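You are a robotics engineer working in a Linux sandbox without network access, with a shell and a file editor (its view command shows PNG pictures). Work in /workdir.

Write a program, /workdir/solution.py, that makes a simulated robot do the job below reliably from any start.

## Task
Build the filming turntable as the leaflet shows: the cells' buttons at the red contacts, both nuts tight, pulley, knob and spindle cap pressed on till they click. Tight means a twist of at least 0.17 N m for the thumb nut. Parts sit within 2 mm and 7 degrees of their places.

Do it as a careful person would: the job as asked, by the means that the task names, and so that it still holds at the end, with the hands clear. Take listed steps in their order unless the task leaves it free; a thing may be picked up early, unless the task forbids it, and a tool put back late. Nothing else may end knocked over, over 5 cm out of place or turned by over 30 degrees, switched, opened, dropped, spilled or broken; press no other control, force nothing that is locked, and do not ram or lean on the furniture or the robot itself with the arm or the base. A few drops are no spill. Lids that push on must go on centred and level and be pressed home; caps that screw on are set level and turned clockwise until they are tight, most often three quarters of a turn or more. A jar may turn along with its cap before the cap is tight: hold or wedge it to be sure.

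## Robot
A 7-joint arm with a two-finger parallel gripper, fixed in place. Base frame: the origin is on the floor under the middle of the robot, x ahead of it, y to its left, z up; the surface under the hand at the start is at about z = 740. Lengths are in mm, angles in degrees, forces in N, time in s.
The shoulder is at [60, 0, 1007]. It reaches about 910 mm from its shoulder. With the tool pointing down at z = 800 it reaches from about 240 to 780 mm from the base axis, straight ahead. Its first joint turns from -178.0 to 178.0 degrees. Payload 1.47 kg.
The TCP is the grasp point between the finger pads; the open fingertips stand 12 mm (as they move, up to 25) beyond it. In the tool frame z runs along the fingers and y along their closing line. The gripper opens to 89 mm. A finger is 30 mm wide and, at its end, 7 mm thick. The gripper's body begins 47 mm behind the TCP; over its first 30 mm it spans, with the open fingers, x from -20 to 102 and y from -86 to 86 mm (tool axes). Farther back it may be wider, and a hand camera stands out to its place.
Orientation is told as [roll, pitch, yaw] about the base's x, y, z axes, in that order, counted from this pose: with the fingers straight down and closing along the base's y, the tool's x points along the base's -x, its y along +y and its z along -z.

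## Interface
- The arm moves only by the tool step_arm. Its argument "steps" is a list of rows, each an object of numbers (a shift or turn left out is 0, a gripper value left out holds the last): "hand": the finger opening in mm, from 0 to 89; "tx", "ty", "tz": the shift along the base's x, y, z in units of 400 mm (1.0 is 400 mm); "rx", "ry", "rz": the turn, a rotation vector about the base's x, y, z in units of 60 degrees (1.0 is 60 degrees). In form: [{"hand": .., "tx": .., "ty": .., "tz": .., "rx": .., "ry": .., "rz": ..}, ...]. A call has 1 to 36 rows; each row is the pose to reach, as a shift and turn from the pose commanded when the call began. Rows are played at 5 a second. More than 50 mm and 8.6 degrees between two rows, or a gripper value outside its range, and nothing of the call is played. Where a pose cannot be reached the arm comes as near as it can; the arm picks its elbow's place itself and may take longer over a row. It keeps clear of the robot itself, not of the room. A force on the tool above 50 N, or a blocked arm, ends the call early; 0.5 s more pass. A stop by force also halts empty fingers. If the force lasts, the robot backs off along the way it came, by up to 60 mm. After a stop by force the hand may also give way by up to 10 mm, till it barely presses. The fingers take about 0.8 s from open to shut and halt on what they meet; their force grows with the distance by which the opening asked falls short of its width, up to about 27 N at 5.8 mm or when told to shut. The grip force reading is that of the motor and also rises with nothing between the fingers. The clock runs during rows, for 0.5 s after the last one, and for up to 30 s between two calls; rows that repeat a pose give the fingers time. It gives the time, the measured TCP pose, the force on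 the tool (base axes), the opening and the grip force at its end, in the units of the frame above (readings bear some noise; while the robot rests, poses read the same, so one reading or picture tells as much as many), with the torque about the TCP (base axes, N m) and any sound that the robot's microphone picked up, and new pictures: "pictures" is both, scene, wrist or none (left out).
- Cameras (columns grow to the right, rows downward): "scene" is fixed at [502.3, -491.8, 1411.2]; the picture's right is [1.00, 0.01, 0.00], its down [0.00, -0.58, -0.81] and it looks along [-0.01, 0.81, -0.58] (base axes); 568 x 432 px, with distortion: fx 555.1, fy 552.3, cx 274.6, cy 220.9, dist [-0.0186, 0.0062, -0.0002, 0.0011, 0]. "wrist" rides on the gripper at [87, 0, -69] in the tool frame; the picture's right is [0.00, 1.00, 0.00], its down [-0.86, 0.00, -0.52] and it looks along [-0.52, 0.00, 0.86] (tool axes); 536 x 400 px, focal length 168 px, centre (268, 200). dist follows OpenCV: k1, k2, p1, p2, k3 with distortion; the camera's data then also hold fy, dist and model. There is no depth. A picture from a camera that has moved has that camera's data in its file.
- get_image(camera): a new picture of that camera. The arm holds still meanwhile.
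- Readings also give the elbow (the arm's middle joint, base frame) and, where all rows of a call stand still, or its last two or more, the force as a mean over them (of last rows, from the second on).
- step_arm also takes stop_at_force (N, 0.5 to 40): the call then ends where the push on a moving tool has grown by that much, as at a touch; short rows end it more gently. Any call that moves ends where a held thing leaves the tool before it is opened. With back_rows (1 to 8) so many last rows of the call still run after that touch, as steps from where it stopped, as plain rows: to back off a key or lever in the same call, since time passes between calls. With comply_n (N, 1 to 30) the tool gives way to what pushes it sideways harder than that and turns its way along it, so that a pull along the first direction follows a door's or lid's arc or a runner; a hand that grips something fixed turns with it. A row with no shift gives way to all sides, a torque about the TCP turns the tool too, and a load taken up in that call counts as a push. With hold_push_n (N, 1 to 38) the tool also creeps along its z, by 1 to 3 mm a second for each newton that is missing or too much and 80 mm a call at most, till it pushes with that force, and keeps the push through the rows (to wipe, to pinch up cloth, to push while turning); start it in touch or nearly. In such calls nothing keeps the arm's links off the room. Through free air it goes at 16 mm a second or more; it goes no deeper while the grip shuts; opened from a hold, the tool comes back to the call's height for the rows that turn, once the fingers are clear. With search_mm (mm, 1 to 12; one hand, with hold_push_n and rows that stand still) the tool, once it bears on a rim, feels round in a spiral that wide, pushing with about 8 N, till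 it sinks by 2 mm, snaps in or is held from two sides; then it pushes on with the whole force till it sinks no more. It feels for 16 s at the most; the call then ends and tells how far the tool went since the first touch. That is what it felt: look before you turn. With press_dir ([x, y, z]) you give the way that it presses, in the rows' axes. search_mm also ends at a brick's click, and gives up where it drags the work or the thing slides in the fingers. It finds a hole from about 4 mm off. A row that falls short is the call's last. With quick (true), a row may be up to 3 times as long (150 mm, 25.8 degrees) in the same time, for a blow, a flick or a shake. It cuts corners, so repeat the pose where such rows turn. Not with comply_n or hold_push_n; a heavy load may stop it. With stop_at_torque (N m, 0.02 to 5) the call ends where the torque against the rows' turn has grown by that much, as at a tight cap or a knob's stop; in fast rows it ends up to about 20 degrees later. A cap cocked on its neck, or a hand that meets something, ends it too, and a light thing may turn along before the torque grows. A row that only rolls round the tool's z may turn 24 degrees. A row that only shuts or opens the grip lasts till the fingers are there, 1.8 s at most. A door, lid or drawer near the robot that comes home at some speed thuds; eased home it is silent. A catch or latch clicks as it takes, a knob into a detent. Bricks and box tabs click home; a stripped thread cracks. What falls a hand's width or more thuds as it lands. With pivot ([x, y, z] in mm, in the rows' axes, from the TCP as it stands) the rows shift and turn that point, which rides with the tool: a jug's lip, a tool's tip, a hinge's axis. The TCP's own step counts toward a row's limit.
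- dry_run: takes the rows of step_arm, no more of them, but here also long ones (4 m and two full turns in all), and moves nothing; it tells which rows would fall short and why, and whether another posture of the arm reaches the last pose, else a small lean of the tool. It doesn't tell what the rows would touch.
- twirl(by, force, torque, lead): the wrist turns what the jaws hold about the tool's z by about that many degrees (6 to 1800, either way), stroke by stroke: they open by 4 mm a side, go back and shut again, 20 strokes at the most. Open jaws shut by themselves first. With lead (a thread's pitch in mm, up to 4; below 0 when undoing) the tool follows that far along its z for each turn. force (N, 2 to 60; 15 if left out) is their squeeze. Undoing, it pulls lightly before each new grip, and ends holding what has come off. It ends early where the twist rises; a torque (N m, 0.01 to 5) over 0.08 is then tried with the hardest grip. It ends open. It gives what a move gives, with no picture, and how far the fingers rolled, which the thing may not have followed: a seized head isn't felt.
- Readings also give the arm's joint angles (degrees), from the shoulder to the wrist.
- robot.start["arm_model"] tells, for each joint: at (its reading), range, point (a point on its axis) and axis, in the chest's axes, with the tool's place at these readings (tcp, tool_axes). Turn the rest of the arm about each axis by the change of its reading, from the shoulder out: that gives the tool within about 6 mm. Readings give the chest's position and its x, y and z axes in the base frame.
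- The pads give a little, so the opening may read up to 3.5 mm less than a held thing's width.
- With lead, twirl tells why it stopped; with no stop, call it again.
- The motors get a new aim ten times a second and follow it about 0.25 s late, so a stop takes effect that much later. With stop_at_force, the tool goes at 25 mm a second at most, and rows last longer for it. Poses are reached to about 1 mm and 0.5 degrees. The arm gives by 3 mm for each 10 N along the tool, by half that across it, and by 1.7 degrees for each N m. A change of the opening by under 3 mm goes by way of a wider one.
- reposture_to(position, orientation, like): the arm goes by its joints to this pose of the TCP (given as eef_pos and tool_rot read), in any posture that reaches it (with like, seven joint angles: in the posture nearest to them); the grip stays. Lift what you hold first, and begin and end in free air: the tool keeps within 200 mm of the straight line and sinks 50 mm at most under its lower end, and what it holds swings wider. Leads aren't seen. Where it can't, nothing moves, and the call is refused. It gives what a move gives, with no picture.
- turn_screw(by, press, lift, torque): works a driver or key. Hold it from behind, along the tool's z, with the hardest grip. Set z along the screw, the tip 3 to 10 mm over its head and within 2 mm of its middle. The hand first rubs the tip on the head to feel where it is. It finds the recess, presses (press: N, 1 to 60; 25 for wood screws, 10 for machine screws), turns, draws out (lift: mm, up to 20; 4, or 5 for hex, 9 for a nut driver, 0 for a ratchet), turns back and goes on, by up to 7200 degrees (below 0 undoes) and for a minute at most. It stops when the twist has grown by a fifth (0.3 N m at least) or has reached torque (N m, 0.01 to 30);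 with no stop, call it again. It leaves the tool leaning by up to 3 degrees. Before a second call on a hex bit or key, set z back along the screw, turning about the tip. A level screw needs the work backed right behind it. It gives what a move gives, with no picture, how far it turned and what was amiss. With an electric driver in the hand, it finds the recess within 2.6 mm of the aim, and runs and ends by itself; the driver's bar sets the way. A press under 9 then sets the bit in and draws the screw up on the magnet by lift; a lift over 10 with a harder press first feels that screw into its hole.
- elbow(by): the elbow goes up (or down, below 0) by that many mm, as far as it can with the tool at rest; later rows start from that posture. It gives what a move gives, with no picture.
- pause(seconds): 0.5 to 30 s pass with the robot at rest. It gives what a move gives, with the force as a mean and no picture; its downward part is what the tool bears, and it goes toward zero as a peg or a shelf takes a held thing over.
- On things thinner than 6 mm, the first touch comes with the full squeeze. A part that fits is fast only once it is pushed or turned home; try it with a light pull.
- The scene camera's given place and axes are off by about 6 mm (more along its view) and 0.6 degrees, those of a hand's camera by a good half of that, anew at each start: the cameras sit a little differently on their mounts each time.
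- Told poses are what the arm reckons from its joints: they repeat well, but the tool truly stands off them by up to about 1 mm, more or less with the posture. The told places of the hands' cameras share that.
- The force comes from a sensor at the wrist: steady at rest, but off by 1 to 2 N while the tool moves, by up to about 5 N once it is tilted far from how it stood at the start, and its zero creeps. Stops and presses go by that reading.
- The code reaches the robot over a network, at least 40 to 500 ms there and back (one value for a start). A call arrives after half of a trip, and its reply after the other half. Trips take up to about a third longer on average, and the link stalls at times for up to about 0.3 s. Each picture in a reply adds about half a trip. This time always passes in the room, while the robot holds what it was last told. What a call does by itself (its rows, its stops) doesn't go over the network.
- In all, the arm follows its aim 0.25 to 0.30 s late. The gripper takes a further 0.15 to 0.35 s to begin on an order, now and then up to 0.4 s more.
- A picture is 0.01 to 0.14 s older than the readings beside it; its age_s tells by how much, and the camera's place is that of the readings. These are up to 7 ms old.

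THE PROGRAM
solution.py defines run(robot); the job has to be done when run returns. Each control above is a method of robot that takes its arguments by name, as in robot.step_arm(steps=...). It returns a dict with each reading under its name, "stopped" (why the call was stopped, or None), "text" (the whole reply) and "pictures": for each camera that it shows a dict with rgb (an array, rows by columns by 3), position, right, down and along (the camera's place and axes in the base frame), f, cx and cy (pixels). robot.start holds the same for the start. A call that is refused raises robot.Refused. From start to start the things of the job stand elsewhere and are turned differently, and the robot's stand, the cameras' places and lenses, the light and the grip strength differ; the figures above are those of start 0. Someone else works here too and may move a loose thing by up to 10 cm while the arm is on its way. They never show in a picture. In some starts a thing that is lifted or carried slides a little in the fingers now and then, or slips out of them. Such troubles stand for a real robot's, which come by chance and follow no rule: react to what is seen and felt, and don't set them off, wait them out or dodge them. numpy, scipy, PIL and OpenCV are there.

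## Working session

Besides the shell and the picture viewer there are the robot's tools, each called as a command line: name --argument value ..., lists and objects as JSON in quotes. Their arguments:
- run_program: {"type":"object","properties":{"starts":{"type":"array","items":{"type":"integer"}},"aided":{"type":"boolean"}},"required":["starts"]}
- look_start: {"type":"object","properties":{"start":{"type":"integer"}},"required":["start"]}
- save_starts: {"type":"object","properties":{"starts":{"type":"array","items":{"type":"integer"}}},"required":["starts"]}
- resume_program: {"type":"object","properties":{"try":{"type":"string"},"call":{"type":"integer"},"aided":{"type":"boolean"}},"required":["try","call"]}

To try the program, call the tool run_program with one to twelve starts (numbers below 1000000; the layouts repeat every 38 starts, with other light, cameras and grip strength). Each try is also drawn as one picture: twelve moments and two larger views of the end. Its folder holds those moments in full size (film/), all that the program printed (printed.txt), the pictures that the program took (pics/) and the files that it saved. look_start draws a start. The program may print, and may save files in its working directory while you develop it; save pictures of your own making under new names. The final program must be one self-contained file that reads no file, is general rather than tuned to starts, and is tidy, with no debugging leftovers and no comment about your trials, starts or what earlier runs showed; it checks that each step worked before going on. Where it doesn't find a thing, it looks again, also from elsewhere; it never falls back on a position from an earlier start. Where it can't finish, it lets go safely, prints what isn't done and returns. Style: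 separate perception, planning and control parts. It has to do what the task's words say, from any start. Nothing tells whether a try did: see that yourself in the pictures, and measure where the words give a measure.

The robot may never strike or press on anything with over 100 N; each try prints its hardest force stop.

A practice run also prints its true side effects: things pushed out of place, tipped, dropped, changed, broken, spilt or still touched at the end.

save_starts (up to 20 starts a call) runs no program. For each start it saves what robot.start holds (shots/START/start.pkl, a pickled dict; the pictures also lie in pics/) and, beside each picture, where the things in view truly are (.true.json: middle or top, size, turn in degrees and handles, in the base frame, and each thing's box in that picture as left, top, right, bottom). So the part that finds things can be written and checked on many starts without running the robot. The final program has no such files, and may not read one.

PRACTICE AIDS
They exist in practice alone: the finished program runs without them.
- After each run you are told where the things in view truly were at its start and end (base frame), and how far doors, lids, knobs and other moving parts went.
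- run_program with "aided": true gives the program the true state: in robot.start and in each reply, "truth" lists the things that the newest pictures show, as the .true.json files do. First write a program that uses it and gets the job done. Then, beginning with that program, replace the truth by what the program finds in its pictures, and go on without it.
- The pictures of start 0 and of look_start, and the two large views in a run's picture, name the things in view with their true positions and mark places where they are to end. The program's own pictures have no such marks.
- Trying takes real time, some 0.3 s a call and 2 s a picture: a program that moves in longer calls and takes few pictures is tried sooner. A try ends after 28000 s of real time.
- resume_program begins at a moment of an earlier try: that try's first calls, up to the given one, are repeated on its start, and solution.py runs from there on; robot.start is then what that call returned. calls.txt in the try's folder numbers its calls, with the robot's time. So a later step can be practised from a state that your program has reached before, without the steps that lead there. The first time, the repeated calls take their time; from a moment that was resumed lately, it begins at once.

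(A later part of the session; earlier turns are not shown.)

```bash
cd /workdir && cat src/c_kit.py
```

```text
# ======================================================================================================================
# Drawings: the kit and the hand
# ======================================================================================================================

# Colours as (hue, hue tolerance, saturation at which they count in full); a hue of None is any grey.
GREY, GLINT = (None, 0, 0.45), (None, 0, 0.6)
RED, ORANGE, WALNUT, WOOD = (3, 12, 0.4), (28, 12, 0.4), (30, 12, 0.3), (38, 12, 0.3)
BRASS, YELLOW, GREEN = (47, 17, 0.22), (53, 12, 0.5), (135, 25, 0.2)
TEAL, BLUE = (182, 18, 0.3), (215, 20, 0.2)


@dataclass(eq=False)
class Kind:
    """The drawing of one kind of thing. Its frame stands in the middle of its underside, z up."""
    name: str
    solids: list
    paint: list                      # (colour, points that show it)
    symmetry: int = 0                # the turn after which it looks the same; 0 for a round thing
    rests: tuple = (0.0,)            # heights over the table at which it is looked for
    least: float = 0.33              # the lowest score at which it is believed

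    def __post_init__(self):
        self.edges = np.concatenate([solid.edges for solid in self.solids])
        self.radius = norm(self.edges[:, 0, :2]).max()
        self.height = self.edges[:, 0, 2].max()

    def outline(self, eye):
        """Points and tangents of the creases and contours that an eye at this place sees."""
        points, tangents, first, second = self.edges.transpose(1, 0, 2)
        faces = ((eye - points) * first).sum(1) > 0, ((eye - points) * second).sum(1) > 0
        shown = (faces[0] != faces[1]) | (faces[0] & ((first * second).sum(1) < 0.8))
        shown[shown] = ~hidden(self.solids, eye, points[shown])
        return points[shown], tangents[shown]


class Sphere(Kind):
    def outline(self, eye):
        middle = Z * self.radius
        sight = unit(eye - middle)
        side = unit(np.cross(sight, (1.0, 0.1, 0.0)))
        spokes = direction(np.arange(24) * 15.0) @ np.array([side, np.cross(sight, side), sight])
        return middle + self.radius * spokes, np.cross(sight, spokes)


def dots(radius, z, x=0.0, y=0.0, count=12):
    return radius * direction(np.arange(count) * 360 / count) + (x, y, z)


def patch(length, width, z, x=0.0, y=0.0):
    grid = np.stack(np.meshgrid(np.linspace(-0.5, 0.5, 5), np.linspace(-0.5, 0.5, 3), 0), -1).reshape(-1, 3)
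    return grid * (length, width, 0) + (x, y, z)


PLATE = 10.0                         # height of the base plate's top
SPINDLE, IDLER_PIN, POCKET, BOARD_SEAT = (-53.0, 0.0), (-10.6, 0.0), (9.65, 0.0), (80.0, -38.0)
CUPS = [(SPINDLE[0] + a * 38.9, b * 38.9) for a in (-1, 1) for b in (-1, 1)]
STUDS = [(30.0, 34.7), (118.0, 34.7)]
BAYS = [(74.0, 20.1), (74.0, 49.4)]
STANDOFFS = [(BOARD_SEAT[0] + a * 24, BOARD_SEAT[1] + b * 13) for a, b in ((-1, 1), (1, -1), (-1, -1), (1, 1))]
ALONG_X = shift(0, 0, 9) @ turn(Y * 90)

BASE = Kind('base', [block(259, 143.5, 0, PLATE - 0.3, corner=7, spacing=6)] + [solid.placed(shift(z=PLATE)) for solid in (
    [disc(9, 0, 8, *SPINDLE), disc(3.8, 8, 56, *SPINDLE), disc(6, 0, 17, *IDLER_PIN), disc(2.3, 17, 32.5, *IDLER_PIN),
     disc(15.3, 0, 5, *POCKET, flats=12.5), ring(13.1, 5, *POCKET, flats=10.2)]
    + [solid for at in CUPS for solid in (disc(11.7, 0, 24.3, *at), ring(8.65, 24.3, *at))]
    + [solid for at in STUDS for solid in (disc(5.6, 0, 25, *at), disc(2.6, 25, 37, *at))]
    + [disc(3.75, 0, 7.7, *at) for at in STANDOFFS] + [disc(1.3, 7.7, 14.6, *at) for at in STANDOFFS[:2]]
    + [block(1.8, 12, 0, 17.4, x, y) for x in (39.6, 108.3) for _, y in BAYS]
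    + [block(6, 3, 0, 13, x, y + side) for x in (50, 98) for _, y in BAYS for side in (-10.8, 10.8)])],
    [(GREY, patch(200, 110, PLATE))], 360)

TRAY = Kind('tray', [block(170, 200, 0, 8, spacing=4)] + [block(5.5, 26, 8, 17, x, 10) for x in (-15, 15)]
            + [block(20, 2, 8, 13, x, y) for x in (-60, -24, 24, 60) for y in (-51, -29)]
            + [solid for x in (-60, -20, 20, 60) for solid in (disc(8.3, 8, 15, x, -80), ring(5.8, 15, x, -80))],
            [(WOOD, np.vstack([patch(150, 10, 8, y=-14), patch(150, 4, 8, y=-94)]))], 360)

LEAFLET_LEAN = turn(X * 62)
LEAFLET = Kind('leaflet', [block(420, 300, -2, 0, y=150, spacing=8).placed(LEAFLET_LEAN)],
               [(GREY, patch(20, 4, 0, y=-8))], 180)

CELL = Kind('cell', [solid.placed(ALONG_X) for solid in (disc(9, -32.3, 30.7), disc(9.05, 17, 26.7), disc(3, 30.7, 32.5))],
            [(TEAL, patch(40, 6, 17.8, x=-8)), (GREY, patch(4, 6, 17.8, x=21.5))], 360, (8.0, 0.0))
COVER = Kind('cover', [block(106, 54, 0, 4, corner=6), ring(3.2, 4, -44), ring(3.2, 4, 44)],
             [(YELLOW, patch(70, 42, 4))], 180, (17.0, 0.0))
NUT = Kind('thumb nut', [disc(7, 0, 4), disc(12.5, 4, 12), ring(3.4, 12)], [(BRASS, dots(8.5, 12))], least=0.3)
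BEARING = Kind('thrust bearing', [disc(14, 0, 9), ring(4.5, 9)], [(GREY, dots(9.5, 9))], least=0.55)
BOARD = Kind('control board',
             [block(58, 36, 0, 1.8, corner=2), ring(1.9, 1.8, -24, 13), ring(1.9, 1.8, 24, -13),
              block(17, 17, 1.8, 11.5), disc(2.9, 11.5, 22), disc(3.1, 1.8, 9, -18, 1),
              block(10.5, 10.5, 1.8, 3.3, 18.6, 7), block(10.4, 8, 1.8, 5.7, -18.5, -13.5)],
             [(GREEN, np.vstack([patch(30, 3, 1.8, 0, 14), patch(20, 2, 1.8, 8, -15)])), (BLUE, dots(1.2, 9, -18, 1)),
              (GREY, np.vstack([dots(6, 11.5), dots(2.5, 3.3, 18.6, 7)]))], 360, (0.0, 8.0))
MOTOR = Kind('motor', [disc(12.4, 0, 15, flats=9.6), disc(1.4, 15, 25)], [(GREY, dots(6, 15))], 180)
KNOB = Kind('knob', [disc(11, 0, 16.5)], [(RED, dots(6, 16.5))])
PULLEY = Kind('pulley', [disc(6, 0, 12)], [(BRASS, dots(2.5, 12))])
DRIVE = Kind('drive wheel', [disc(28, 0, 8), ring(25, 8), disc(12, 8, 17), ring(4.5, 17)],
             [(BLUE, np.vstack([dots(20, 8), dots(8, 17)]))])
IDLER = Kind('idler wheel', [disc(14, 0, 9), ring(11.4, 9), disc(7, 9, 14), ring(3, 14)],
             [(ORANGE, np.vstack([dots(9.3, 9), dots(5, 14)]))])
BALL = Sphere('ball', [disc(5.5, 0, 16), disc(8, 4, 12)], [(GLINT, dots(1, 12))], 0, (0.0, 8.0, 13.0), 0.18)
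PLATTER = Kind('platter', [disc(70, 0, 4, spacing=4), disc(15, 4, 15), ring(4.5, 15)],
               [(GREY, np.vstack([dots(45, 4), dots(10, 15)]))])
CAP = Kind('spindle cap', [disc(9, 0, 12)], [(GREY, dots(4.5, 12))], least=0.53)
RISER = Kind('riser', [disc(27, 0, 34)], [(WALNUT, dots(17, 34))])

KIT = {CELL: 2, COVER: 1, NUT: 2, BEARING: 1, BOARD: 1, MOTOR: 1, KNOB: 1, PULLEY: 1, DRIVE: 1, IDLER: 1, BALL: 4,
       PLATTER: 1, CAP: 1, RISER: 1}

OPEN = 89.0


def fingertip(width):
    """How far the fingertips stand beyond the TCP at this opening."""
    return float(np.interp(width, (4, 15, 30, 50, 70, 80, 89), (24.6, 24.9, 24.5, 22.5, 18.3, 15.4, 12.2)))


def finger_boxes(width):
    """The fingers' blades, ribs, knuckles and links as (low corner, high corner) in the tool frame."""
    tip, pad = fingertip(width), width / 2
    one = [((-15, pad, tip - 38), (15, pad + 6.5, tip)), ((-8, pad, tip - 38), (8, pad + 11.5, tip - 12)),
           ((-16, pad, tip - 54), (16, pad + 20, tip - 38)), ((-17, pad - 4, tip - 72), (17, pad + 36, tip - 52))]
    return np.array(one + [((a[0], -b[1], a[2]), (b[0], -a[1], b[2])) for a, b in one], float)


def skin(boxes, spacing):
    """Points all over the faces of some boxes."""
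    points = []
    for low, high in np.array(boxes, float):
        axes = [np.linspace(a, b, int(np.ceil((b - a) / spacing)) + 1) for a, b in zip(low, high)]
        grid = np.stack(np.meshgrid(*axes), -1).reshape(-1, 3)
        points.append(grid[((grid == low) | (grid == high)).any(1)])
    return np.concatenate(points)


def finger_points(width):
    boxes = finger_boxes(width)
    points = np.concatenate([skin(boxes[[0, 1, 4, 5]], 3.4), skin(boxes[[2, 6]], 5.5)])
    return points[points[:, 2] > fingertip(width) - 44]


def body_points(width):
    """The hand behind its fingers, the camera and the wrist, all drawn a little too large."""
    links = width / 2 + 44
    return np.concatenate([skin([((-20, -links, -80), (20, links, fingertip(width) - 52))], 14),
                           skin([((-24, -55, -85), (107, 55, -44))], 16),
                           skin([((-62, -68, -150), (112, 68, -85)), ((-58, -58, -300), (58, 58, -150))], 35)])


@dataclass
class Hold:
    """Where the pads may close on a kind: a band up its z axis, of that width along the given directions."""
    low: float
    high: float
    width: float
    yaws: tuple = (0,)
    slide: tuple = (0, -5, 5, -9, 9)  # where along the pads the band may lie
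    rolls: tuple = (0,)               # how far the closing line may slope
    least: float = 3.5                # the shortest length of the band that the pads must cover


HOLDS = {
    CELL: [Hold(6.5, 11.5, 18, (0, 180), (0, -4, 4), least=3.9)],
    COVER: [Hold(0, 4, 54, (0, 180), (0, -10, 10), (0, -4, 4, -7, 7, -10, 10), 2.5)],
    NUT: [Hold(4, 12, 25)],
    BEARING: [Hold(0, 9, 28)],
    BOARD: [Hold(2, 11.5, 17, (0, 90, 180, 270), (0, -4, 4)),
            Hold(12, 21, 5.8, tuple(range(0, 360, 30)), (0, -6, 6), least=5)],
    MOTOR: [Hold(0, 15, 24.8), Hold(0, 15, 19.2, (90,)), Hold(0, 15, 24.8, (-30, -15, 15, 30))],
    KNOB: [Hold(0, 16.5, 22)],
    PULLEY: [Hold(0, 12, 12)],
    DRIVE: [Hold(8, 17, 24), Hold(0, 8, 56)],
    IDLER: [Hold(0, 9, 28), Hold(9, 14, 14, least=3)],
    BALL: [Hold(4.5, 11.5, 16, least=6.4)],
    PLATTER: [Hold(4, 15, 30)],
    CAP: [Hold(0, 12, 18)],
    RISER: [Hold(10, 34, 54)],
}


@dataclass
class Seat:
    """Where a kind belongs, in the base's frame, and how far above that it can first touch something."""
    kind: Kind
    pose: np.ndarray
    entry: float
    drop: float                      # how far above the seat it is let go


def seat(kind, at, height, entry, drop=0.0):
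    return Seat(kind, shift(*at, PLATE + height), entry, drop)


SEATS = ([seat(CELL, at, 3, 13) for at in BAYS] + [seat(COVER, (74, 34.7), 25, 12)]
         + [seat(NUT, at, 29, 8) for at in STUDS]
         + [seat(BEARING, SPINDLE, 8, 48.5), seat(BOARD, BOARD_SEAT, 7.7, 7), seat(MOTOR, POCKET, 0.5, 5),
            seat(KNOB, BOARD_SEAT, 20, 10), seat(PULLEY, POCKET, 16.5, 9),
            seat(DRIVE, SPINDLE, 17, 39.5), seat(IDLER, IDLER_PIN, 17, 15.5)]
         + [seat(BALL, at, 18, 5, 4) for at in CUPS]
         + [seat(PLATTER, SPINDLE, 34, 22.5), seat(CAP, SPINDLE, 49.5, 7), seat(RISER, SPINDLE, 38, 24)])
```

```bash
cd /workdir && cat src/d_see.py
```

```text
# ======================================================================================================================
# Perception
# ======================================================================================================================

FAINT = 0.012                        # an edge this steep (per pixel) counts half


@dataclass(eq=False)
class Thing:
    """One thing of a kind, where it was last seen."""
    kind: Kind
    pose: np.ndarray
    score: float = 0.0

    @property
    def position(self):
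        return self.pose[:3, 3]

    def solids(self):
        return [solid.placed(self.pose) for solid in self.kind.solids]


def sample(image, pixels):
    """The image's values at these pixels, and nothing outside it."""
    flat = np.asarray(pixels, np.float32).reshape(-1, 2)
    padded = np.concatenate([flat, np.zeros((1024 - len(flat) % 1024, 2), np.float32)]).reshape(-1, 1024, 2)
    values = cv2.remap(image, padded, None, cv2.INTER_LINEAR).reshape((-1,) + image.shape[2:])
    return values[:len(flat)].reshape(pixels.shape[:-1] + image.shape[2:])


def grain(tones):
    """Each pixel's edge direction as a doubled angle (cos, sin), with a length that nears 1 at any clear edge."""
    gx, gy = (cv2.Sobel(tones, cv2.CV_32F, *order, scale=1 / 8)[..., :3] for order in ((1, 0), (0, 1)))
    xx, yy, xy = (gx * gx).sum(-1), (gy * gy).sum(-1), (gx * gy).sum(-1)
    return np.stack([xx - yy, 2 * xy], -1) / (xx + yy + FAINT ** 2)[..., None]


def glints(brightness, chroma):
    """How much each pixel is the middle of a small bright spot on grey or on wood, at the best of a few sizes."""
    best = np.zeros_like(brightness)
    for size in (1.4, 2.2, 3.4):
        soft = cv2.GaussianBlur(brightness, (0, 0), size)
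        xx, yy, xy = (cv2.Sobel(soft, cv2.CV_32F, *order, scale=size ** 2 / 4) for order in ((2, 0), (0, 2), (1, 1)))
        best = np.maximum(best, -(xx + yy) / 2 - np.hypot((xx - yy) / 2, xy))
    around, wood = cv2.GaussianBlur(chroma, (0, 0), 4), direction(WOOD[0])[:2]
    return best * np.exp(-(norm(around - np.maximum(around @ wood, 0)[..., None] * wood) / 0.12) ** 2)


def doubled(normals):
    return np.stack([normals[..., 0] ** 2 - normals[..., 1] ** 2, 2 * normals[..., 0] * normals[..., 1]], -1)


def likeness(tones, colour):
    """From 0 to 1: how well tones (brightness, two chroma axes and glint) show a colour."""
    hue, tolerance, saturation = colour
    strength = np.clip(norm(tones[..., 1:3]) / saturation, 0, 1)
    if hue is None:
        return (1 - strength ** 2) * (np.clip(tones[..., 3] / 0.12, 0, 1) if colour is GLINT else 1)
    return strength * np.exp(-(wrap(heading(tones[..., 1:3]) - hue) / (1.5 * tolerance)) ** 4).astype(np.float32)


class View:
    """A picture of the hand camera. `mount` is the correction of the camera's told place that all views share."""

    def __init__(self, picture, tool, width, mount):
        self.told = frame(np.column_stack([picture[axis] for axis in ('right', 'down', 'along')]), picture['position'])
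        self.tool, self.width, self.mount = tool, width, mount
        self.focal, self.centre = picture['f'], np.array([picture['cx'], picture['cy']])
        self.tones = self.balanced(np.asarray(picture['rgb'], np.float32))
        self.free = self.past_hand()
        self.grain = grain(self.tones) * self.free[..., None]

    @property
    def pose(self):
        return self.told @ self.mount

    @staticmethod
    def balanced(rgb):
        """Log brightness and chroma, with the cast taken out that the grey hand and table show."""
        red, green, blue = np.log(cv2.GaussianBlur(rgb, (0, 0), 0.6) + 20).transpose(2, 0, 1)
        chroma = np.stack([red - (green + blue) / 2, (green - blue) * 0.866], -1)
        cast = np.median(chroma[-25:, 200:-200].reshape(-1, 2), 0)
        cast = np.median(chroma[norm(chroma - cast) < 0.08], 0)
        brightness = (red + green + blue) / 3
        return np.dstack([brightness, chroma - cast, glints(brightness, chroma - cast)]).astype(np.float32)

    def past_hand(self):
        """1 where the picture shows the room, 0 on the hand and along the border."""
        free = np.zeros(self.tones.shape[:2], np.uint8)
        free[2:-78, 2:-2] = 1
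        for box in finger_boxes(self.width):
            corners = self.project(apply(self.tool, list(itertools.product(*box.T))))
            cv2.fillConvexPoly(free, cv2.convexHull(np.round(corners).astype(np.int32)), 0)
        return cv2.erode(free, np.ones((5, 5), np.uint8)).astype(np.float32)

    def project(self, points, pose=None):
        local = apply(inverse(self.pose if pose is None else pose), points)
        return local[..., :2] * (self.focal / np.maximum(local[..., 2:], 5.0)) + self.centre

    def shows(self, points):
        return sample(self.free, self.project(points)) > 0.99

    def outline(self, kind, pose, others=()):
        """The kind's edges that this view shows at that pose: their points in its frame and normals in the picture."""
        eye = self.pose[:3, 3]
        points, tangents = kind.outline(apply(inverse(pose), eye))
        placed = apply(pose, points)
        run = self.project(apply(pose, points + tangents)) - self.project(placed)
        shown = self.shows(placed) & ~hidden(others, eye, placed) & (norm(run) > 0.3 * self.focal / norm(placed - eye))
        return points[shown], unit(run[shown]) @ [[0, 1], [-1, 0]]

    def match(self, kind, pose, window, others=()):
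        """Finds the steepest edge within a window of pixels across each edge of the drawing."""
        points, normals = self.outline(kind, pose, others)
        pixels = self.project(apply(pose, points))
        offsets = np.arange(-window - 0.5, window + 0.51, 0.25)
        profile = sample(self.tones, pixels[:, None] + normals[:, None] * offsets[:, None])
        steep = norm(profile[:, 4:, :3] - profile[:, :-4, :3])
        offsets = offsets[2:-2]
        peaks = (steep[:, 1:-1] >= steep[:, :-2]) & (steep[:, 1:-1] > steep[:, 2:])
        worth = peaks * np.sqrt(steep[:, 1:-1]) * np.exp(-0.7 * (offsets[1:-1] / window) ** 2)
        best, each = worth.argmax(1) + 1, np.arange(len(points))
        before, top, after = (steep[each, best + k] for k in (-1, 0, 1))
        offset = offsets[best] + 0.125 * (before - after) / np.minimum(before - 2 * top + after, -1e-6)
        found = peaks.any(1) & (top > 2 * FAINT)
        weight = np.sqrt(top / (top + 8 * FAINT))
        return points[found], (pixels + normals * offset[:, None])[found], (normals * weight[:, None])[found]


def nudge(pose, values):
    """Shifts a pose and turns it about its own origin; takes one set of six values or many."""
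    values = np.asarray(values, float)
    poses = np.tile(pose, values.shape[:-1] + (1, 1))
    poses[..., :3, :3] = Rotation.from_rotvec(values[..., 3:], degrees=True).as_matrix() @ pose[:3, :3]
    poses[..., :3, 3] += values[..., :3]
    return poses


def rate(kind, poses, views, others=()):
    """How well the pictures bear out each of some neighbouring poses: (edges, paint), both 1 at best."""
    edges, paint = np.zeros((2, len(poses))), np.zeros((len(kind.paint), 2, len(poses)))
    turned, placed = poses[:, :3, :3].transpose(0, 2, 1), poses[:, None, :3, 3]
    for view in views:
        points, normals = view.outline(kind, poses[0], others)
        step = 1 + len(points) // 200
        weight = 1e4 / norm(poses[0, :3, 3] - view.pose[:3, 3]) ** 2
        found = sample(view.grain, view.project(points[::step] @ turned + placed))
        edges[0] += weight * step * (found * doubled(normals[::step])).sum((1, 2))
        edges[1] += weight * len(points)
        for total, (colour, spots) in zip(paint, kind.paint):
            first = apply(poses[0], spots)
            spots = spots[view.shows(first) & ~hidden(others, view.pose[:3, 3], first)]
            total[0] += weight * likeness(sample(view.tones, view.project(spots @ turned + placed)), colour).sum(1)
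            total[1] += weight * len(spots)
    return edges[0] / (edges[1] + 1), (paint[:, 0] / (paint[:, 1] + 0.1)).mean(0)


def merit(edges, paint):
    return edges * (0.3 + 0.7 * paint) + 0.3 * (paint - 1)


def assess(kind, pose, views, others=()):
    return Thing(kind, pose, merit(*rate(kind, pose[None], views, others))[0])


def search(kind, pose, views, spread, others=(), rounds=5, count=300):
    """Closes in on the best pose within about that spread (three shifts and three turns) by sampling."""
    chance, spread = np.random.default_rng(0), np.array(spread, float)
    for _ in range(rounds):
        values = chance.uniform(-1, 1, (count, 6)) * spread
        values[0] = 0
        best = values[np.argsort(-merit(*rate(kind, nudge(pose, values), views, others)))[:6]]
        pose, spread = nudge(pose, best[0]), np.clip(2 * np.abs(best - best[0]).mean(0), 0.4 * spread, 0.8 * spread)
    return pose


def misfit(view, camera, pose, match):
    points, pixels, normals = match
    return ((view.project(apply(pose, points), camera) - pixels) * normals).sum(1)


def fit(kind, pose, views, spread, others=(), windows=(2.5, 1.5, 1.2)):
    """Lays the drawing's edges on the pictures' to a fraction of a pixel, moving it only where spread allows."""
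    free = np.array(spread) > 0
    axes = np.diag(np.array(spread, float))[free]
    for window in windows:
        matches = [view.match(kind, pose, window, others) for view in views]

        def errors(x):
            trial = nudge(pose, x @ axes)
            return np.concatenate([misfit(view, view.pose, trial, match) for view, match in zip(views, matches)]
                                  + [0.3 * x])

        pose = nudge(pose, least_squares(errors, np.zeros(len(axes)), loss='cauchy', f_scale=window / 4).x @ axes)
    return pose


def calibrate(start, views):
    """Finds the camera's true mount and the base's pose together, from views with the wrist turned several ways.

    The base's height has to be right in the pose to start from."""
    mount, pose = views[0].mount, start
    seen = [fit(BASE, search(BASE, pose, [view], (12, 12, 12, 0, 0, 3), rounds=8), [view], (3, 3, 3, 0, 0, 1))
            for view in views]
    trust = np.array([3.0, 3.0, 7.0, 0.5, 0.5, 0.5])
    axes = np.eye(6)[[0, 1, 5]]
    x = np.zeros(9)
    for window in (2.0, 2.0, 1.5, 1.2):
        matches = [view.match(BASE, at, window) for view, at in zip(views, seen)]

        def errors(x):
            trial, camera = nudge(start, x[6:] @ axes), nudge(np.eye(4), x[:6])
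            return np.concatenate([misfit(view, view.told @ camera, trial, match)
                                   for view, match in zip(views, matches)] + [np.tile(0.3 * x[:6] / trust, 10)])

        x = least_squares(errors, least_squares(errors, x, loss='soft_l1').x, loss='cauchy', f_scale=window / 4).x
        mount[:], pose = nudge(np.eye(4), x[:6]), nudge(start, x[6:] @ axes)
        seen = [pose] * len(views)
    return assess(BASE, pose, views)


class Chart:
    """The views, seen from straight above on level planes and averaged, for finding things anywhere on the table."""

    def __init__(self, views, table, middle, half, cell=1.5):
        self.views, self.table, self.cell = views, table, cell
        size = cv2.getOptimalDFTSize(int(2 * half / cell))
        steps = (np.arange(size) - size / 2) * cell
        self.grid = np.stack(np.meshgrid(steps + middle[0], steps + middle[1], 0), -1)[:, :, 0]
        self.layers = {}

    def layer(self, height):
        """The spectrum of the edge directions on a plane at this height over the table, and the mean tones there."""
        if height not in self.layers:
            points = self.grid + Z * (self.table + height)
            edges, tones, weights = 0, 0, 0.15
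            for view in self.views:
                pixels = view.project(points).astype(np.float32)
                weight = sample(view.free, pixels) * (250 / norm(points - view.pose[:3, 3])).astype(np.float32) ** 3
                flat = sample(view.tones, pixels)
                edges, tones = edges + grain(flat) * weight[..., None], tones + flat * weight[..., None]
                weights = weights + weight[..., None]
            self.layers[height] = cv2.dft(edges / weights), tones / weights
        return self.layers[height]

    def spectrum(self, points, values):
        template = np.zeros(self.grid.shape[:2] + (2,), np.float32)
        np.add.at(template, tuple(np.round(points[:, 1::-1] / self.cell).astype(int).T), values)
        return cv2.dft(template)

    def places(self, kind, count):
        """The likeliest poses of a kind, lying level."""
        points, tangents = kind.outline(Z * 1e5)
        levels = np.round(points[:, 2] / 2) * 2
        common = [level for level in np.unique(levels) if np.mean(levels == level) > 0.08 and level < 60]
        best = np.full(self.grid.shape[:2], -np.inf, np.float32)
        yaws, rests = np.zeros_like(best), np.zeros_like(best)
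        for rest in kind.rests:
            colour, spots = kind.paint[0]
            paint = likeness(self.layer(rest + round(spots[0, 2] / 2) * 2)[1], colour)
            paint = cv2.GaussianBlur(paint, (0, 0), (0.5 + norm(spots[:, :2]).mean() / 1.5) / self.cell)
            for yaw in np.arange(0, kind.symmetry or 1, np.degrees(2 * self.cell / kind.radius)):
                rim, normals = apply(turn(Z * yaw), points), apply(turn(Z * (yaw + 90)), tangents)
                total = sum(cv2.mulSpectrums(self.layer(rest + level)[0], self.spectrum(
                    rim[levels == level], doubled(normals[levels == level])), 0, conjB=True) for level in common)
                score = merit(cv2.idft(total, flags=cv2.DFT_SCALE)[..., 0] / np.isin(levels, common).sum(), paint)
                better = score > best
                best[better], yaws[better], rests[better] = score[better], yaw, rest
        peaks = np.argwhere(best == ndimage.maximum_filter(best, int(min(kind.radius, 25) * 1.5 / self.cell)))
        peaks = sorted(map(tuple, peaks), key=lambda at: -best[at])[:count]
        return [upright(*self.grid[at][:2], self.table + rests[at], yaws[at]) for at in peaks]


def solids_of(things, near=None, within=np.inf):
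    return [solid for thing in things if near is None or apart(thing.pose, near) < within + thing.kind.radius
            for solid in thing.solids()]


def overlap(thing, others):
    """The share of a thing that lies inside other things."""
    middle = Z * thing.kind.height / 2
    points = apply(thing.pose, middle + 0.7 * (thing.kind.edges[::7, 0] - middle))
    inside = np.zeros(len(points), bool)
    for solid in solids_of(others, thing.pose, thing.kind.radius):
        if len(solid.planes):
            inside |= (points @ solid.planes[:, :3].T < solid.planes[:, 3]).all(1)
    return inside.mean()


def nearest(views, pose, count=4):
    showing = [view for view in views if view.shows(apply(pose, dots(6, 8))).mean() > 0.5]
    return sorted(showing, key=lambda view: norm(view.pose[:3, 3] - pose[:3, 3]))[:count]


def locate(kind, guess, views, things, table, doubt=4.0):
    """The best pose of a kind near a guess. What is nearly level or nearly on the table is taken to be so."""
    others = solids_of(things, guess, kind.radius + 40)
    yaw = min(10.0, np.degrees(2 * doubt / kind.radius)) if kind.symmetry else 0.0
    lean = 0.0
    pose = search(kind, guess, views, (doubt, doubt, 4, 0, 0, yaw), others, 4, int(np.clip(8 * doubt ** 2, 120, 600)))
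    if kind is BOARD:
        lean = 6.0
        starts = [moved(pose, Z * 4) @ turn(Z * angle) for angle in range(0, 360, 45)]
        poses = [pose] + [search(kind, start, views, (8, 8, 8, 25, 25, 25), others, 7) for start in starts]
        pose = max(poses, key=lambda each: assess(kind, each, views, others).score)
    pose = fit(kind, pose, views, (2, 2, 2, lean, lean, yaw / 2), others)
    if tilt_of(pose) < 3.5:
        rest = min(kind.rests[:2], key=lambda height: abs(table + height - pose[2, 3]))
        height = table + rest if abs(table + rest - pose[2, 3]) < 3.5 else max(pose[2, 3], table)
        pose = fit(kind, upright(*pose[:2, 3], height, yaw_of(pose)), views, (2, 2, 0, 0, 0, yaw / 2), others, (1.5, 1.2))
    thing = assess(kind, pose, views, others)
    thing.score *= min(1.0, 0.3 + 0.35 * len(views))
    return thing


def discover(chart, kind, count, things):
    """Up to count things of a kind that the chart shows and that are none of the things known."""
    leaflets = [inverse(thing.pose) for thing in things if thing.kind is LEAFLET]
    tried = []
    for pose in chart.places(kind, count + 25):
        views = nearest(chart.views, pose)
        printed = any(abs(x) < 215 and y > 0 for x, y, _ in (apply(leaflet, pose[:3, 3]) for leaflet in leaflets))
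        if views and not printed and len(tried) < count + 3 and overlap(Thing(kind, pose), things) < 0.5:
            tried.append(locate(kind, pose, views, things, chart.table))
    found = []
    for thing in sorted(tried, key=lambda each: -each.score):
        if len(found) < count and thing.score > kind.least and overlap(thing, things + found) < 0.25:
            found.append(thing)
    return found


def discover_leaflet(chart, base):
    """The leaflet, which leans back somewhere behind the base, or None."""
    tried = []
    for pose in chart.places(LEAFLET, 60):
        outward = direction(azimuth(base.position))
        pose = pose if pose[:3, 1] @ outward > 0 else pose @ turn(Z * 180)
        x, y, _ = apply(inverse(pose), base.position)
        if abs(x) < 300 and -300 < y < -72 and pose[:3, 1] @ outward > 0.7 and len(tried) < 4:
            pose = search(LEAFLET, pose, chart.views, (50, 3, 0, 0, 0, 1), rounds=6)
            tried.append(assess(LEAFLET, fit(LEAFLET, pose, chart.views, (3, 3, 0, 0, 0, 1)), chart.views))
    return max(tried, key=lambda each: each.score, default=None)
```

```bash
cd /workdir && cat src/e_reach.py src/f_plan.py
```

```text
# ======================================================================================================================
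# Planning: reach
# ======================================================================================================================

SHOULDER = np.array([60.0, 0.0, 1007.0])
ARM_SPAN = 642.0                     # shoulder to wrist, a little short of the stretched arm
WRIST_BACK, WRIST_ASIDE = 247.0, 76.0
TWIST_LIMIT = 155.0                  # of the last joint, counted from the camera facing away from the shoulder
FINGERS_DOWN = turn(Y * 180)


def azimuth(position):
    return heading(position - SHOULDER)


def stance(pose):
    """A tool pose as numbers that can be blended: distance, azimuth, height, outward and sideways lean, twist."""
    position, along = pose[:3, 3], pose[:3, 2]
    bearing = azimuth(position)
    axis = unit(np.cross(-Z, along)) * np.degrees(np.arccos(np.clip(-along[2], -1, 1)))
    twist = wrap(yaw_of(turn(-axis) @ pose) - bearing)
    return np.array([norm((position - SHOULDER)[:2]), bearing, position[2],
                     -axis @ direction(bearing + 90), axis @ direction(bearing), twist])


def pose_of(distance, bearing, height, outward=0.0, sideways=0.0, twist=0.0):
    lean = turn(sideways * direction(bearing) - outward * direction(bearing + 90))
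    position = SHOULDER * [1, 1, 0] + distance * direction(bearing) + Z * height
    return moved(lean @ turn(Z * (bearing + twist + 180)) @ FINGERS_DOWN, position)


def reachable(poses):
    """Which of these tool poses the arm reaches, short of its full stretch and of its last joint's ends."""
    along = poses[..., :3, 2]
    flange = poses[..., :3, 3] - WRIST_BACK * along - SHOULDER
    aside = unit(flange - (flange * along).sum(-1, keepdims=True) * along)
    twist = np.degrees(np.arccos(np.clip((aside * poses[..., :3, 0]).sum(-1), -1, 1)))
    return (norm(flange - WRIST_ASIDE * aside) < ARM_SPAN) & (twist < TWIST_LIMIT)


def blend(start, end, step=30.0, angle=7.5):
    """Poses from one to another that swing round the shoulder and keep the last joint off its ends."""
    first, last = stance(start), stance(end)
    change = last - first
    change[1] = wrap(change[1])
    length = norm(np.array([change[0], np.radians(change[1]) * max(first[0], last[0]), change[2]]))
    turning = norm(change[3:5]) + abs(change[1] + change[5]) + np.radians(abs(change[1])) * norm(last[3:5])
    count = int(max(1, np.ceil(length / step), np.ceil(turning / angle)))
    return [pose_of(*(first + change * k / count)) for k in range(1, count)] + [end]


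def line(start, end, step=30.0, angle=7.5):
    """Poses along the straight line from one to another."""
    way, swing = end[:3, 3] - start[:3, 3], turn_between(start, end)
    count = int(max(1, np.ceil(norm(way) / step), np.ceil(norm(swing) / angle)))
    return [frame((turn(swing * k / count) @ start)[:3, :3], start[:3, 3] + way * k / count)
            for k in range(1, count + 1)]


# ======================================================================================================================
# Planning: clearance, grips, viewpoints and paths
# ======================================================================================================================

class Relief:
    """The heights of all things round a place. What is above them can be reached straight from above."""

    def __init__(self, things, floor, middle, half=260.0, cell=1.0):
        self.corner, self.cell = middle[:2] - half, cell
        size = int(2 * half / cell) + 1
        self.heights = np.full((size, size), floor, np.float32)
        for solid in solids_of(things):
            low = np.clip(self.index(solid.edges[:, 0].min(0)) - 1, 0, size)
            high = np.clip(self.index(solid.edges[:, 0].max(0)) + 2, 0, size)
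            if len(solid.planes) and (high > low).all():
                cells = np.stack(np.meshgrid(*map(np.arange, low, high), 0, indexing='ij'), -1)[:, :, 0]
                bottom, top = solid.pierce(cells * cell + np.append(self.corner, 0), Z)
                part = self.heights[low[0]:high[0], low[1]:high[1]]
                part[:] = np.where(bottom < top, np.maximum(part, top), part)
        self.widened = {}

    def index(self, points):
        return np.rint((points[..., :2] - self.corner) / self.cell).astype(int)

    def gap(self, poses, points, margin):
        """For each pose, the least height of its points over anything within the margin of them."""
        if margin not in self.widened:
            steps = np.arange(-int(margin / self.cell), int(margin / self.cell) + 1) * self.cell
            self.widened[margin] = cv2.dilate(self.heights, np.uint8(np.hypot(*np.meshgrid(steps, steps)) <= margin))
        gaps = [np.zeros(0)]
        for first in range(0, len(poses), 400):
            some = poses[first:first + 400]
            placed = points @ some[:, :3, :3].transpose(0, 2, 1) + some[:, None, :3, 3]
            cells = np.clip(self.index(placed), 0, len(self.heights) - 1)
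            gaps.append((placed[..., 2] - self.widened[margin][cells[..., 0], cells[..., 1]]).min(1))
        return np.concatenate(gaps)


def twists(poses):
    """How far the camera is turned from facing away from the shoulder."""
    return np.abs(wrap(heading(poses[..., :3, 0]) - azimuth(poses[..., :3, 3])))


def raised(poses, by):
    return shift(z=by) @ poses


@dataclass
class Grip:
    """A tool pose in a thing's frame, the width held and a cost that grows as the hold gets worse."""
    tool: np.ndarray
    width: float
    cost: float
    rank: int


@functools.cache
def grips(kind):
    """All the ways to hold a kind in which the pads cover enough of it and the fingers touch nothing else of it."""
    own = Relief([Thing(kind, np.eye(4))], -100.0, np.zeros(3), 110.0, 0.5)
    found = []
    for rank, hold in enumerate(HOLDS[kind]):
        band, tip = np.linspace(hold.low, hold.high, 21)[:, None] * Z, fingertip(hold.width)
        depths = np.linspace(hold.least + 0.8, hold.high - hold.low + 2, 5)
        tried = []
        for yaw, pitch, roll, slide, depth in itertools.product(
                hold.yaws, (0, -8, 8, -16, 16, -24, 24, -32, 32, -40, 40), hold.rolls, hold.slide, depths):
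            sunk = depth + hold.width / 2 * np.sin(np.radians(abs(roll)))
            tool = (shift(z=hold.high) @ turn(Z * yaw) @ turn(X * roll) @ turn(Y * pitch) @ FINGERS_DOWN
                    @ shift(-slide, 0, sunk - tip))
            sides = [apply(inverse(tool), band + direction(yaw + 90.0) * side * hold.width / 2) for side in (-1, 1)]
            covered = min(np.mean((np.abs(side[:, 0]) < 13.5) & (side[:, 2] < tip - 0.5)) for side in sides)
            if covered * (hold.high - hold.low) >= hold.least:
                cost = 3 * (1 - covered) + abs(pitch) / 8 + abs(roll) / 3 + abs(slide) / 10 + 3 * rank
                tried.append(Grip(tool, hold.width, cost, rank))
        clear = own.gap(np.array([grip.tool for grip in tried]), finger_points(hold.width + 4.5), 0.5) > 0.9
        found += [grip for grip, fine in zip(tried, clear) if fine]
    return found


def own_turns(kind, any_yaw=False):
    """The turns that bring a kind onto itself; or all that keep it level."""
    if kind is CELL and not any_yaw:
        return np.array([shift(z=9) @ turn(X * roll) @ shift(z=-9) for roll in range(-24, 25, 4)])
    return np.array([turn(Z * yaw) for yaw in range(0, 360, 15 if any_yaw else kind.symmetry or 15)])


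def hand_costs(tools, widths, relief, spare):
    """What it costs to have the fingers at these poses, shut and open by the spare width; inf where they can't be."""
    costs = np.where(reachable(tools) & reachable(raised(tools, 45.0)), tilt_of(tools) / 12 + twists(tools) / 200, np.inf)
    for width in np.unique(widths):
        fingers = np.concatenate([finger_points(width), finger_points(width + spare)])
        for points, margin, above, penalty in ((fingers, 1.0, 0.9, np.inf), (body_points(width + spare), 8.0, 4.0, np.inf),
                                               (fingers, 2.3, 0.9, 2.5), (fingers, 4.5, 0.9, 1.0), (fingers, 1.0, 1.9, 0.8)):
            some = np.flatnonzero(np.isfinite(costs) & (widths == width))
            costs[some[relief.gap(tools[some], points, margin) < above]] += penalty
    return costs


def best_tools(pose, turns, options, relief, spare):
    """For each grip, the cheapest tool pose that holds a thing so at this pose or a turn of it, and its cost."""
    tools = pose @ turns[None] @ np.array([grip.tool for grip in options])[:, None]
    widths = np.repeat([grip.width for grip in options], len(turns))
    costs = hand_costs(tools.reshape(-1, 4, 4), widths, relief, spare).reshape(len(options), -1)
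    return tools[np.arange(len(options)), costs.argmin(1)], costs.min(1)


PICK_SPARE, RELEASE_SPARE = 8.0, 4.5


@dataclass
class Transfer:
    """How a thing is taken and put: the tool's poses in its frame where it lies and where it goes."""
    take: np.ndarray
    put: np.ndarray
    width: float
    cost: float


def plan_transfer(thing, goal, others, table, exact=True):
    """The best grip that suits both where a thing lies and its goal, or None. Only first-rate holds are exact."""
    here, there = Relief(others, table, thing.position), Relief(others, table, goal[:3, 3])
    options = sorted((grip for grip in grips(thing.kind) if not (exact and thing.kind is BOARD and grip.rank)),
                     key=lambda grip: grip.cost)
    best = None
    for first in range(0, len(options), 40):
        some = options[first:first + 40]
        if best and best.cost < some[0].cost + 1:
            break
        takes, take_costs = best_tools(thing.pose, own_turns(thing.kind), some, here, PICK_SPARE)
        if np.isfinite(take_costs).any():
            puts, put_costs = best_tools(goal, own_turns(thing.kind, not exact), some, there, RELEASE_SPARE)
            costs = take_costs + put_costs + [grip.cost for grip in some]
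            k = costs.argmin()
            if costs[k] < (best.cost if best else np.inf):
                best = Transfer(inverse(thing.pose) @ takes[k], inverse(goal) @ puts[k], some[k].width, costs[k])
    return best


def within_reach(pose):
    """The pose, drawn in toward the shoulder as far as need be."""
    inward = -direction(azimuth(pose[:3, 3]))
    return next((moved(pose, inward * by) for by in range(0, 150, 3) if reachable(moved(pose, inward * by))), pose)


def route(start, end, things, table, width, load=np.zeros((0, 3))):
    """Poses from start to end: straight up, across above all things and straight down."""
    relief = Relief(things, table + 22, (start[:3, 3] + end[:3, 3]) / 2, apart(start, end) / 2 + 450, 3.0)
    points = np.concatenate([finger_points(width)[::3], body_points(width), load])
    across = np.array([start] + blend(start, end, 8.0, 4.0))
    height = max((across[:, 2, 3] + 10 - relief.gap(across, points, 9.0)).max(), min(start[2, 3], end[2, 3]))
    first, last = (within_reach(raised(pose, max(0.0, height - pose[2, 3]))) for pose in (start, end))
    middle = [within_reach(pose) for pose in blend(first, last, 42.0)]
    return line(start, first) * (first[2, 3] > start[2, 3] + 1) + middle + line(last, end)


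def viewpoint(target, things, table, camera, start, height=135.0, aside=(0.0, 0.0)):
    """A free tool pose, not far from the start, from which the camera looks down on the target."""
    relief = Relief(things, table + 22, target, 400.0, 3.0)
    bearing = azimuth(target)
    poses, costs = [], []
    for lean, twist, up, back in itertools.product((0, 12, 24, 36), range(-120, 121, 30), (0, 25, 55, 90), (0, 35, 70, 110)):
        tool = pose_of(0.0, bearing, 0.0, lean, 0.0, twist)
        eye = target + direction(bearing) * (aside[0] - back) + direction(bearing + 90) * aside[1] + Z * (height + up)
        tool = moved(tool, eye - (tool @ camera)[:3, 3])
        x, y, z = apply(inverse(tool @ camera), target)
        if abs(x) < 0.9 * z and -0.85 * z < y < 0.05 * z:
            poses.append(tool)
            costs.append(up / 25 + back / 25 + lean / 30 + abs(twist - stance(start)[5]) / 150)
    poses = np.array(poses)
    fine = reachable(poses) & (relief.gap(poses, np.concatenate([finger_points(OPEN), body_points(OPEN)]), 9.0) > 8)
    if not fine.any():
        raise Trouble('there is no room to look at a place')
    return poses[np.argmin(np.where(fine, costs, np.inf))]
```

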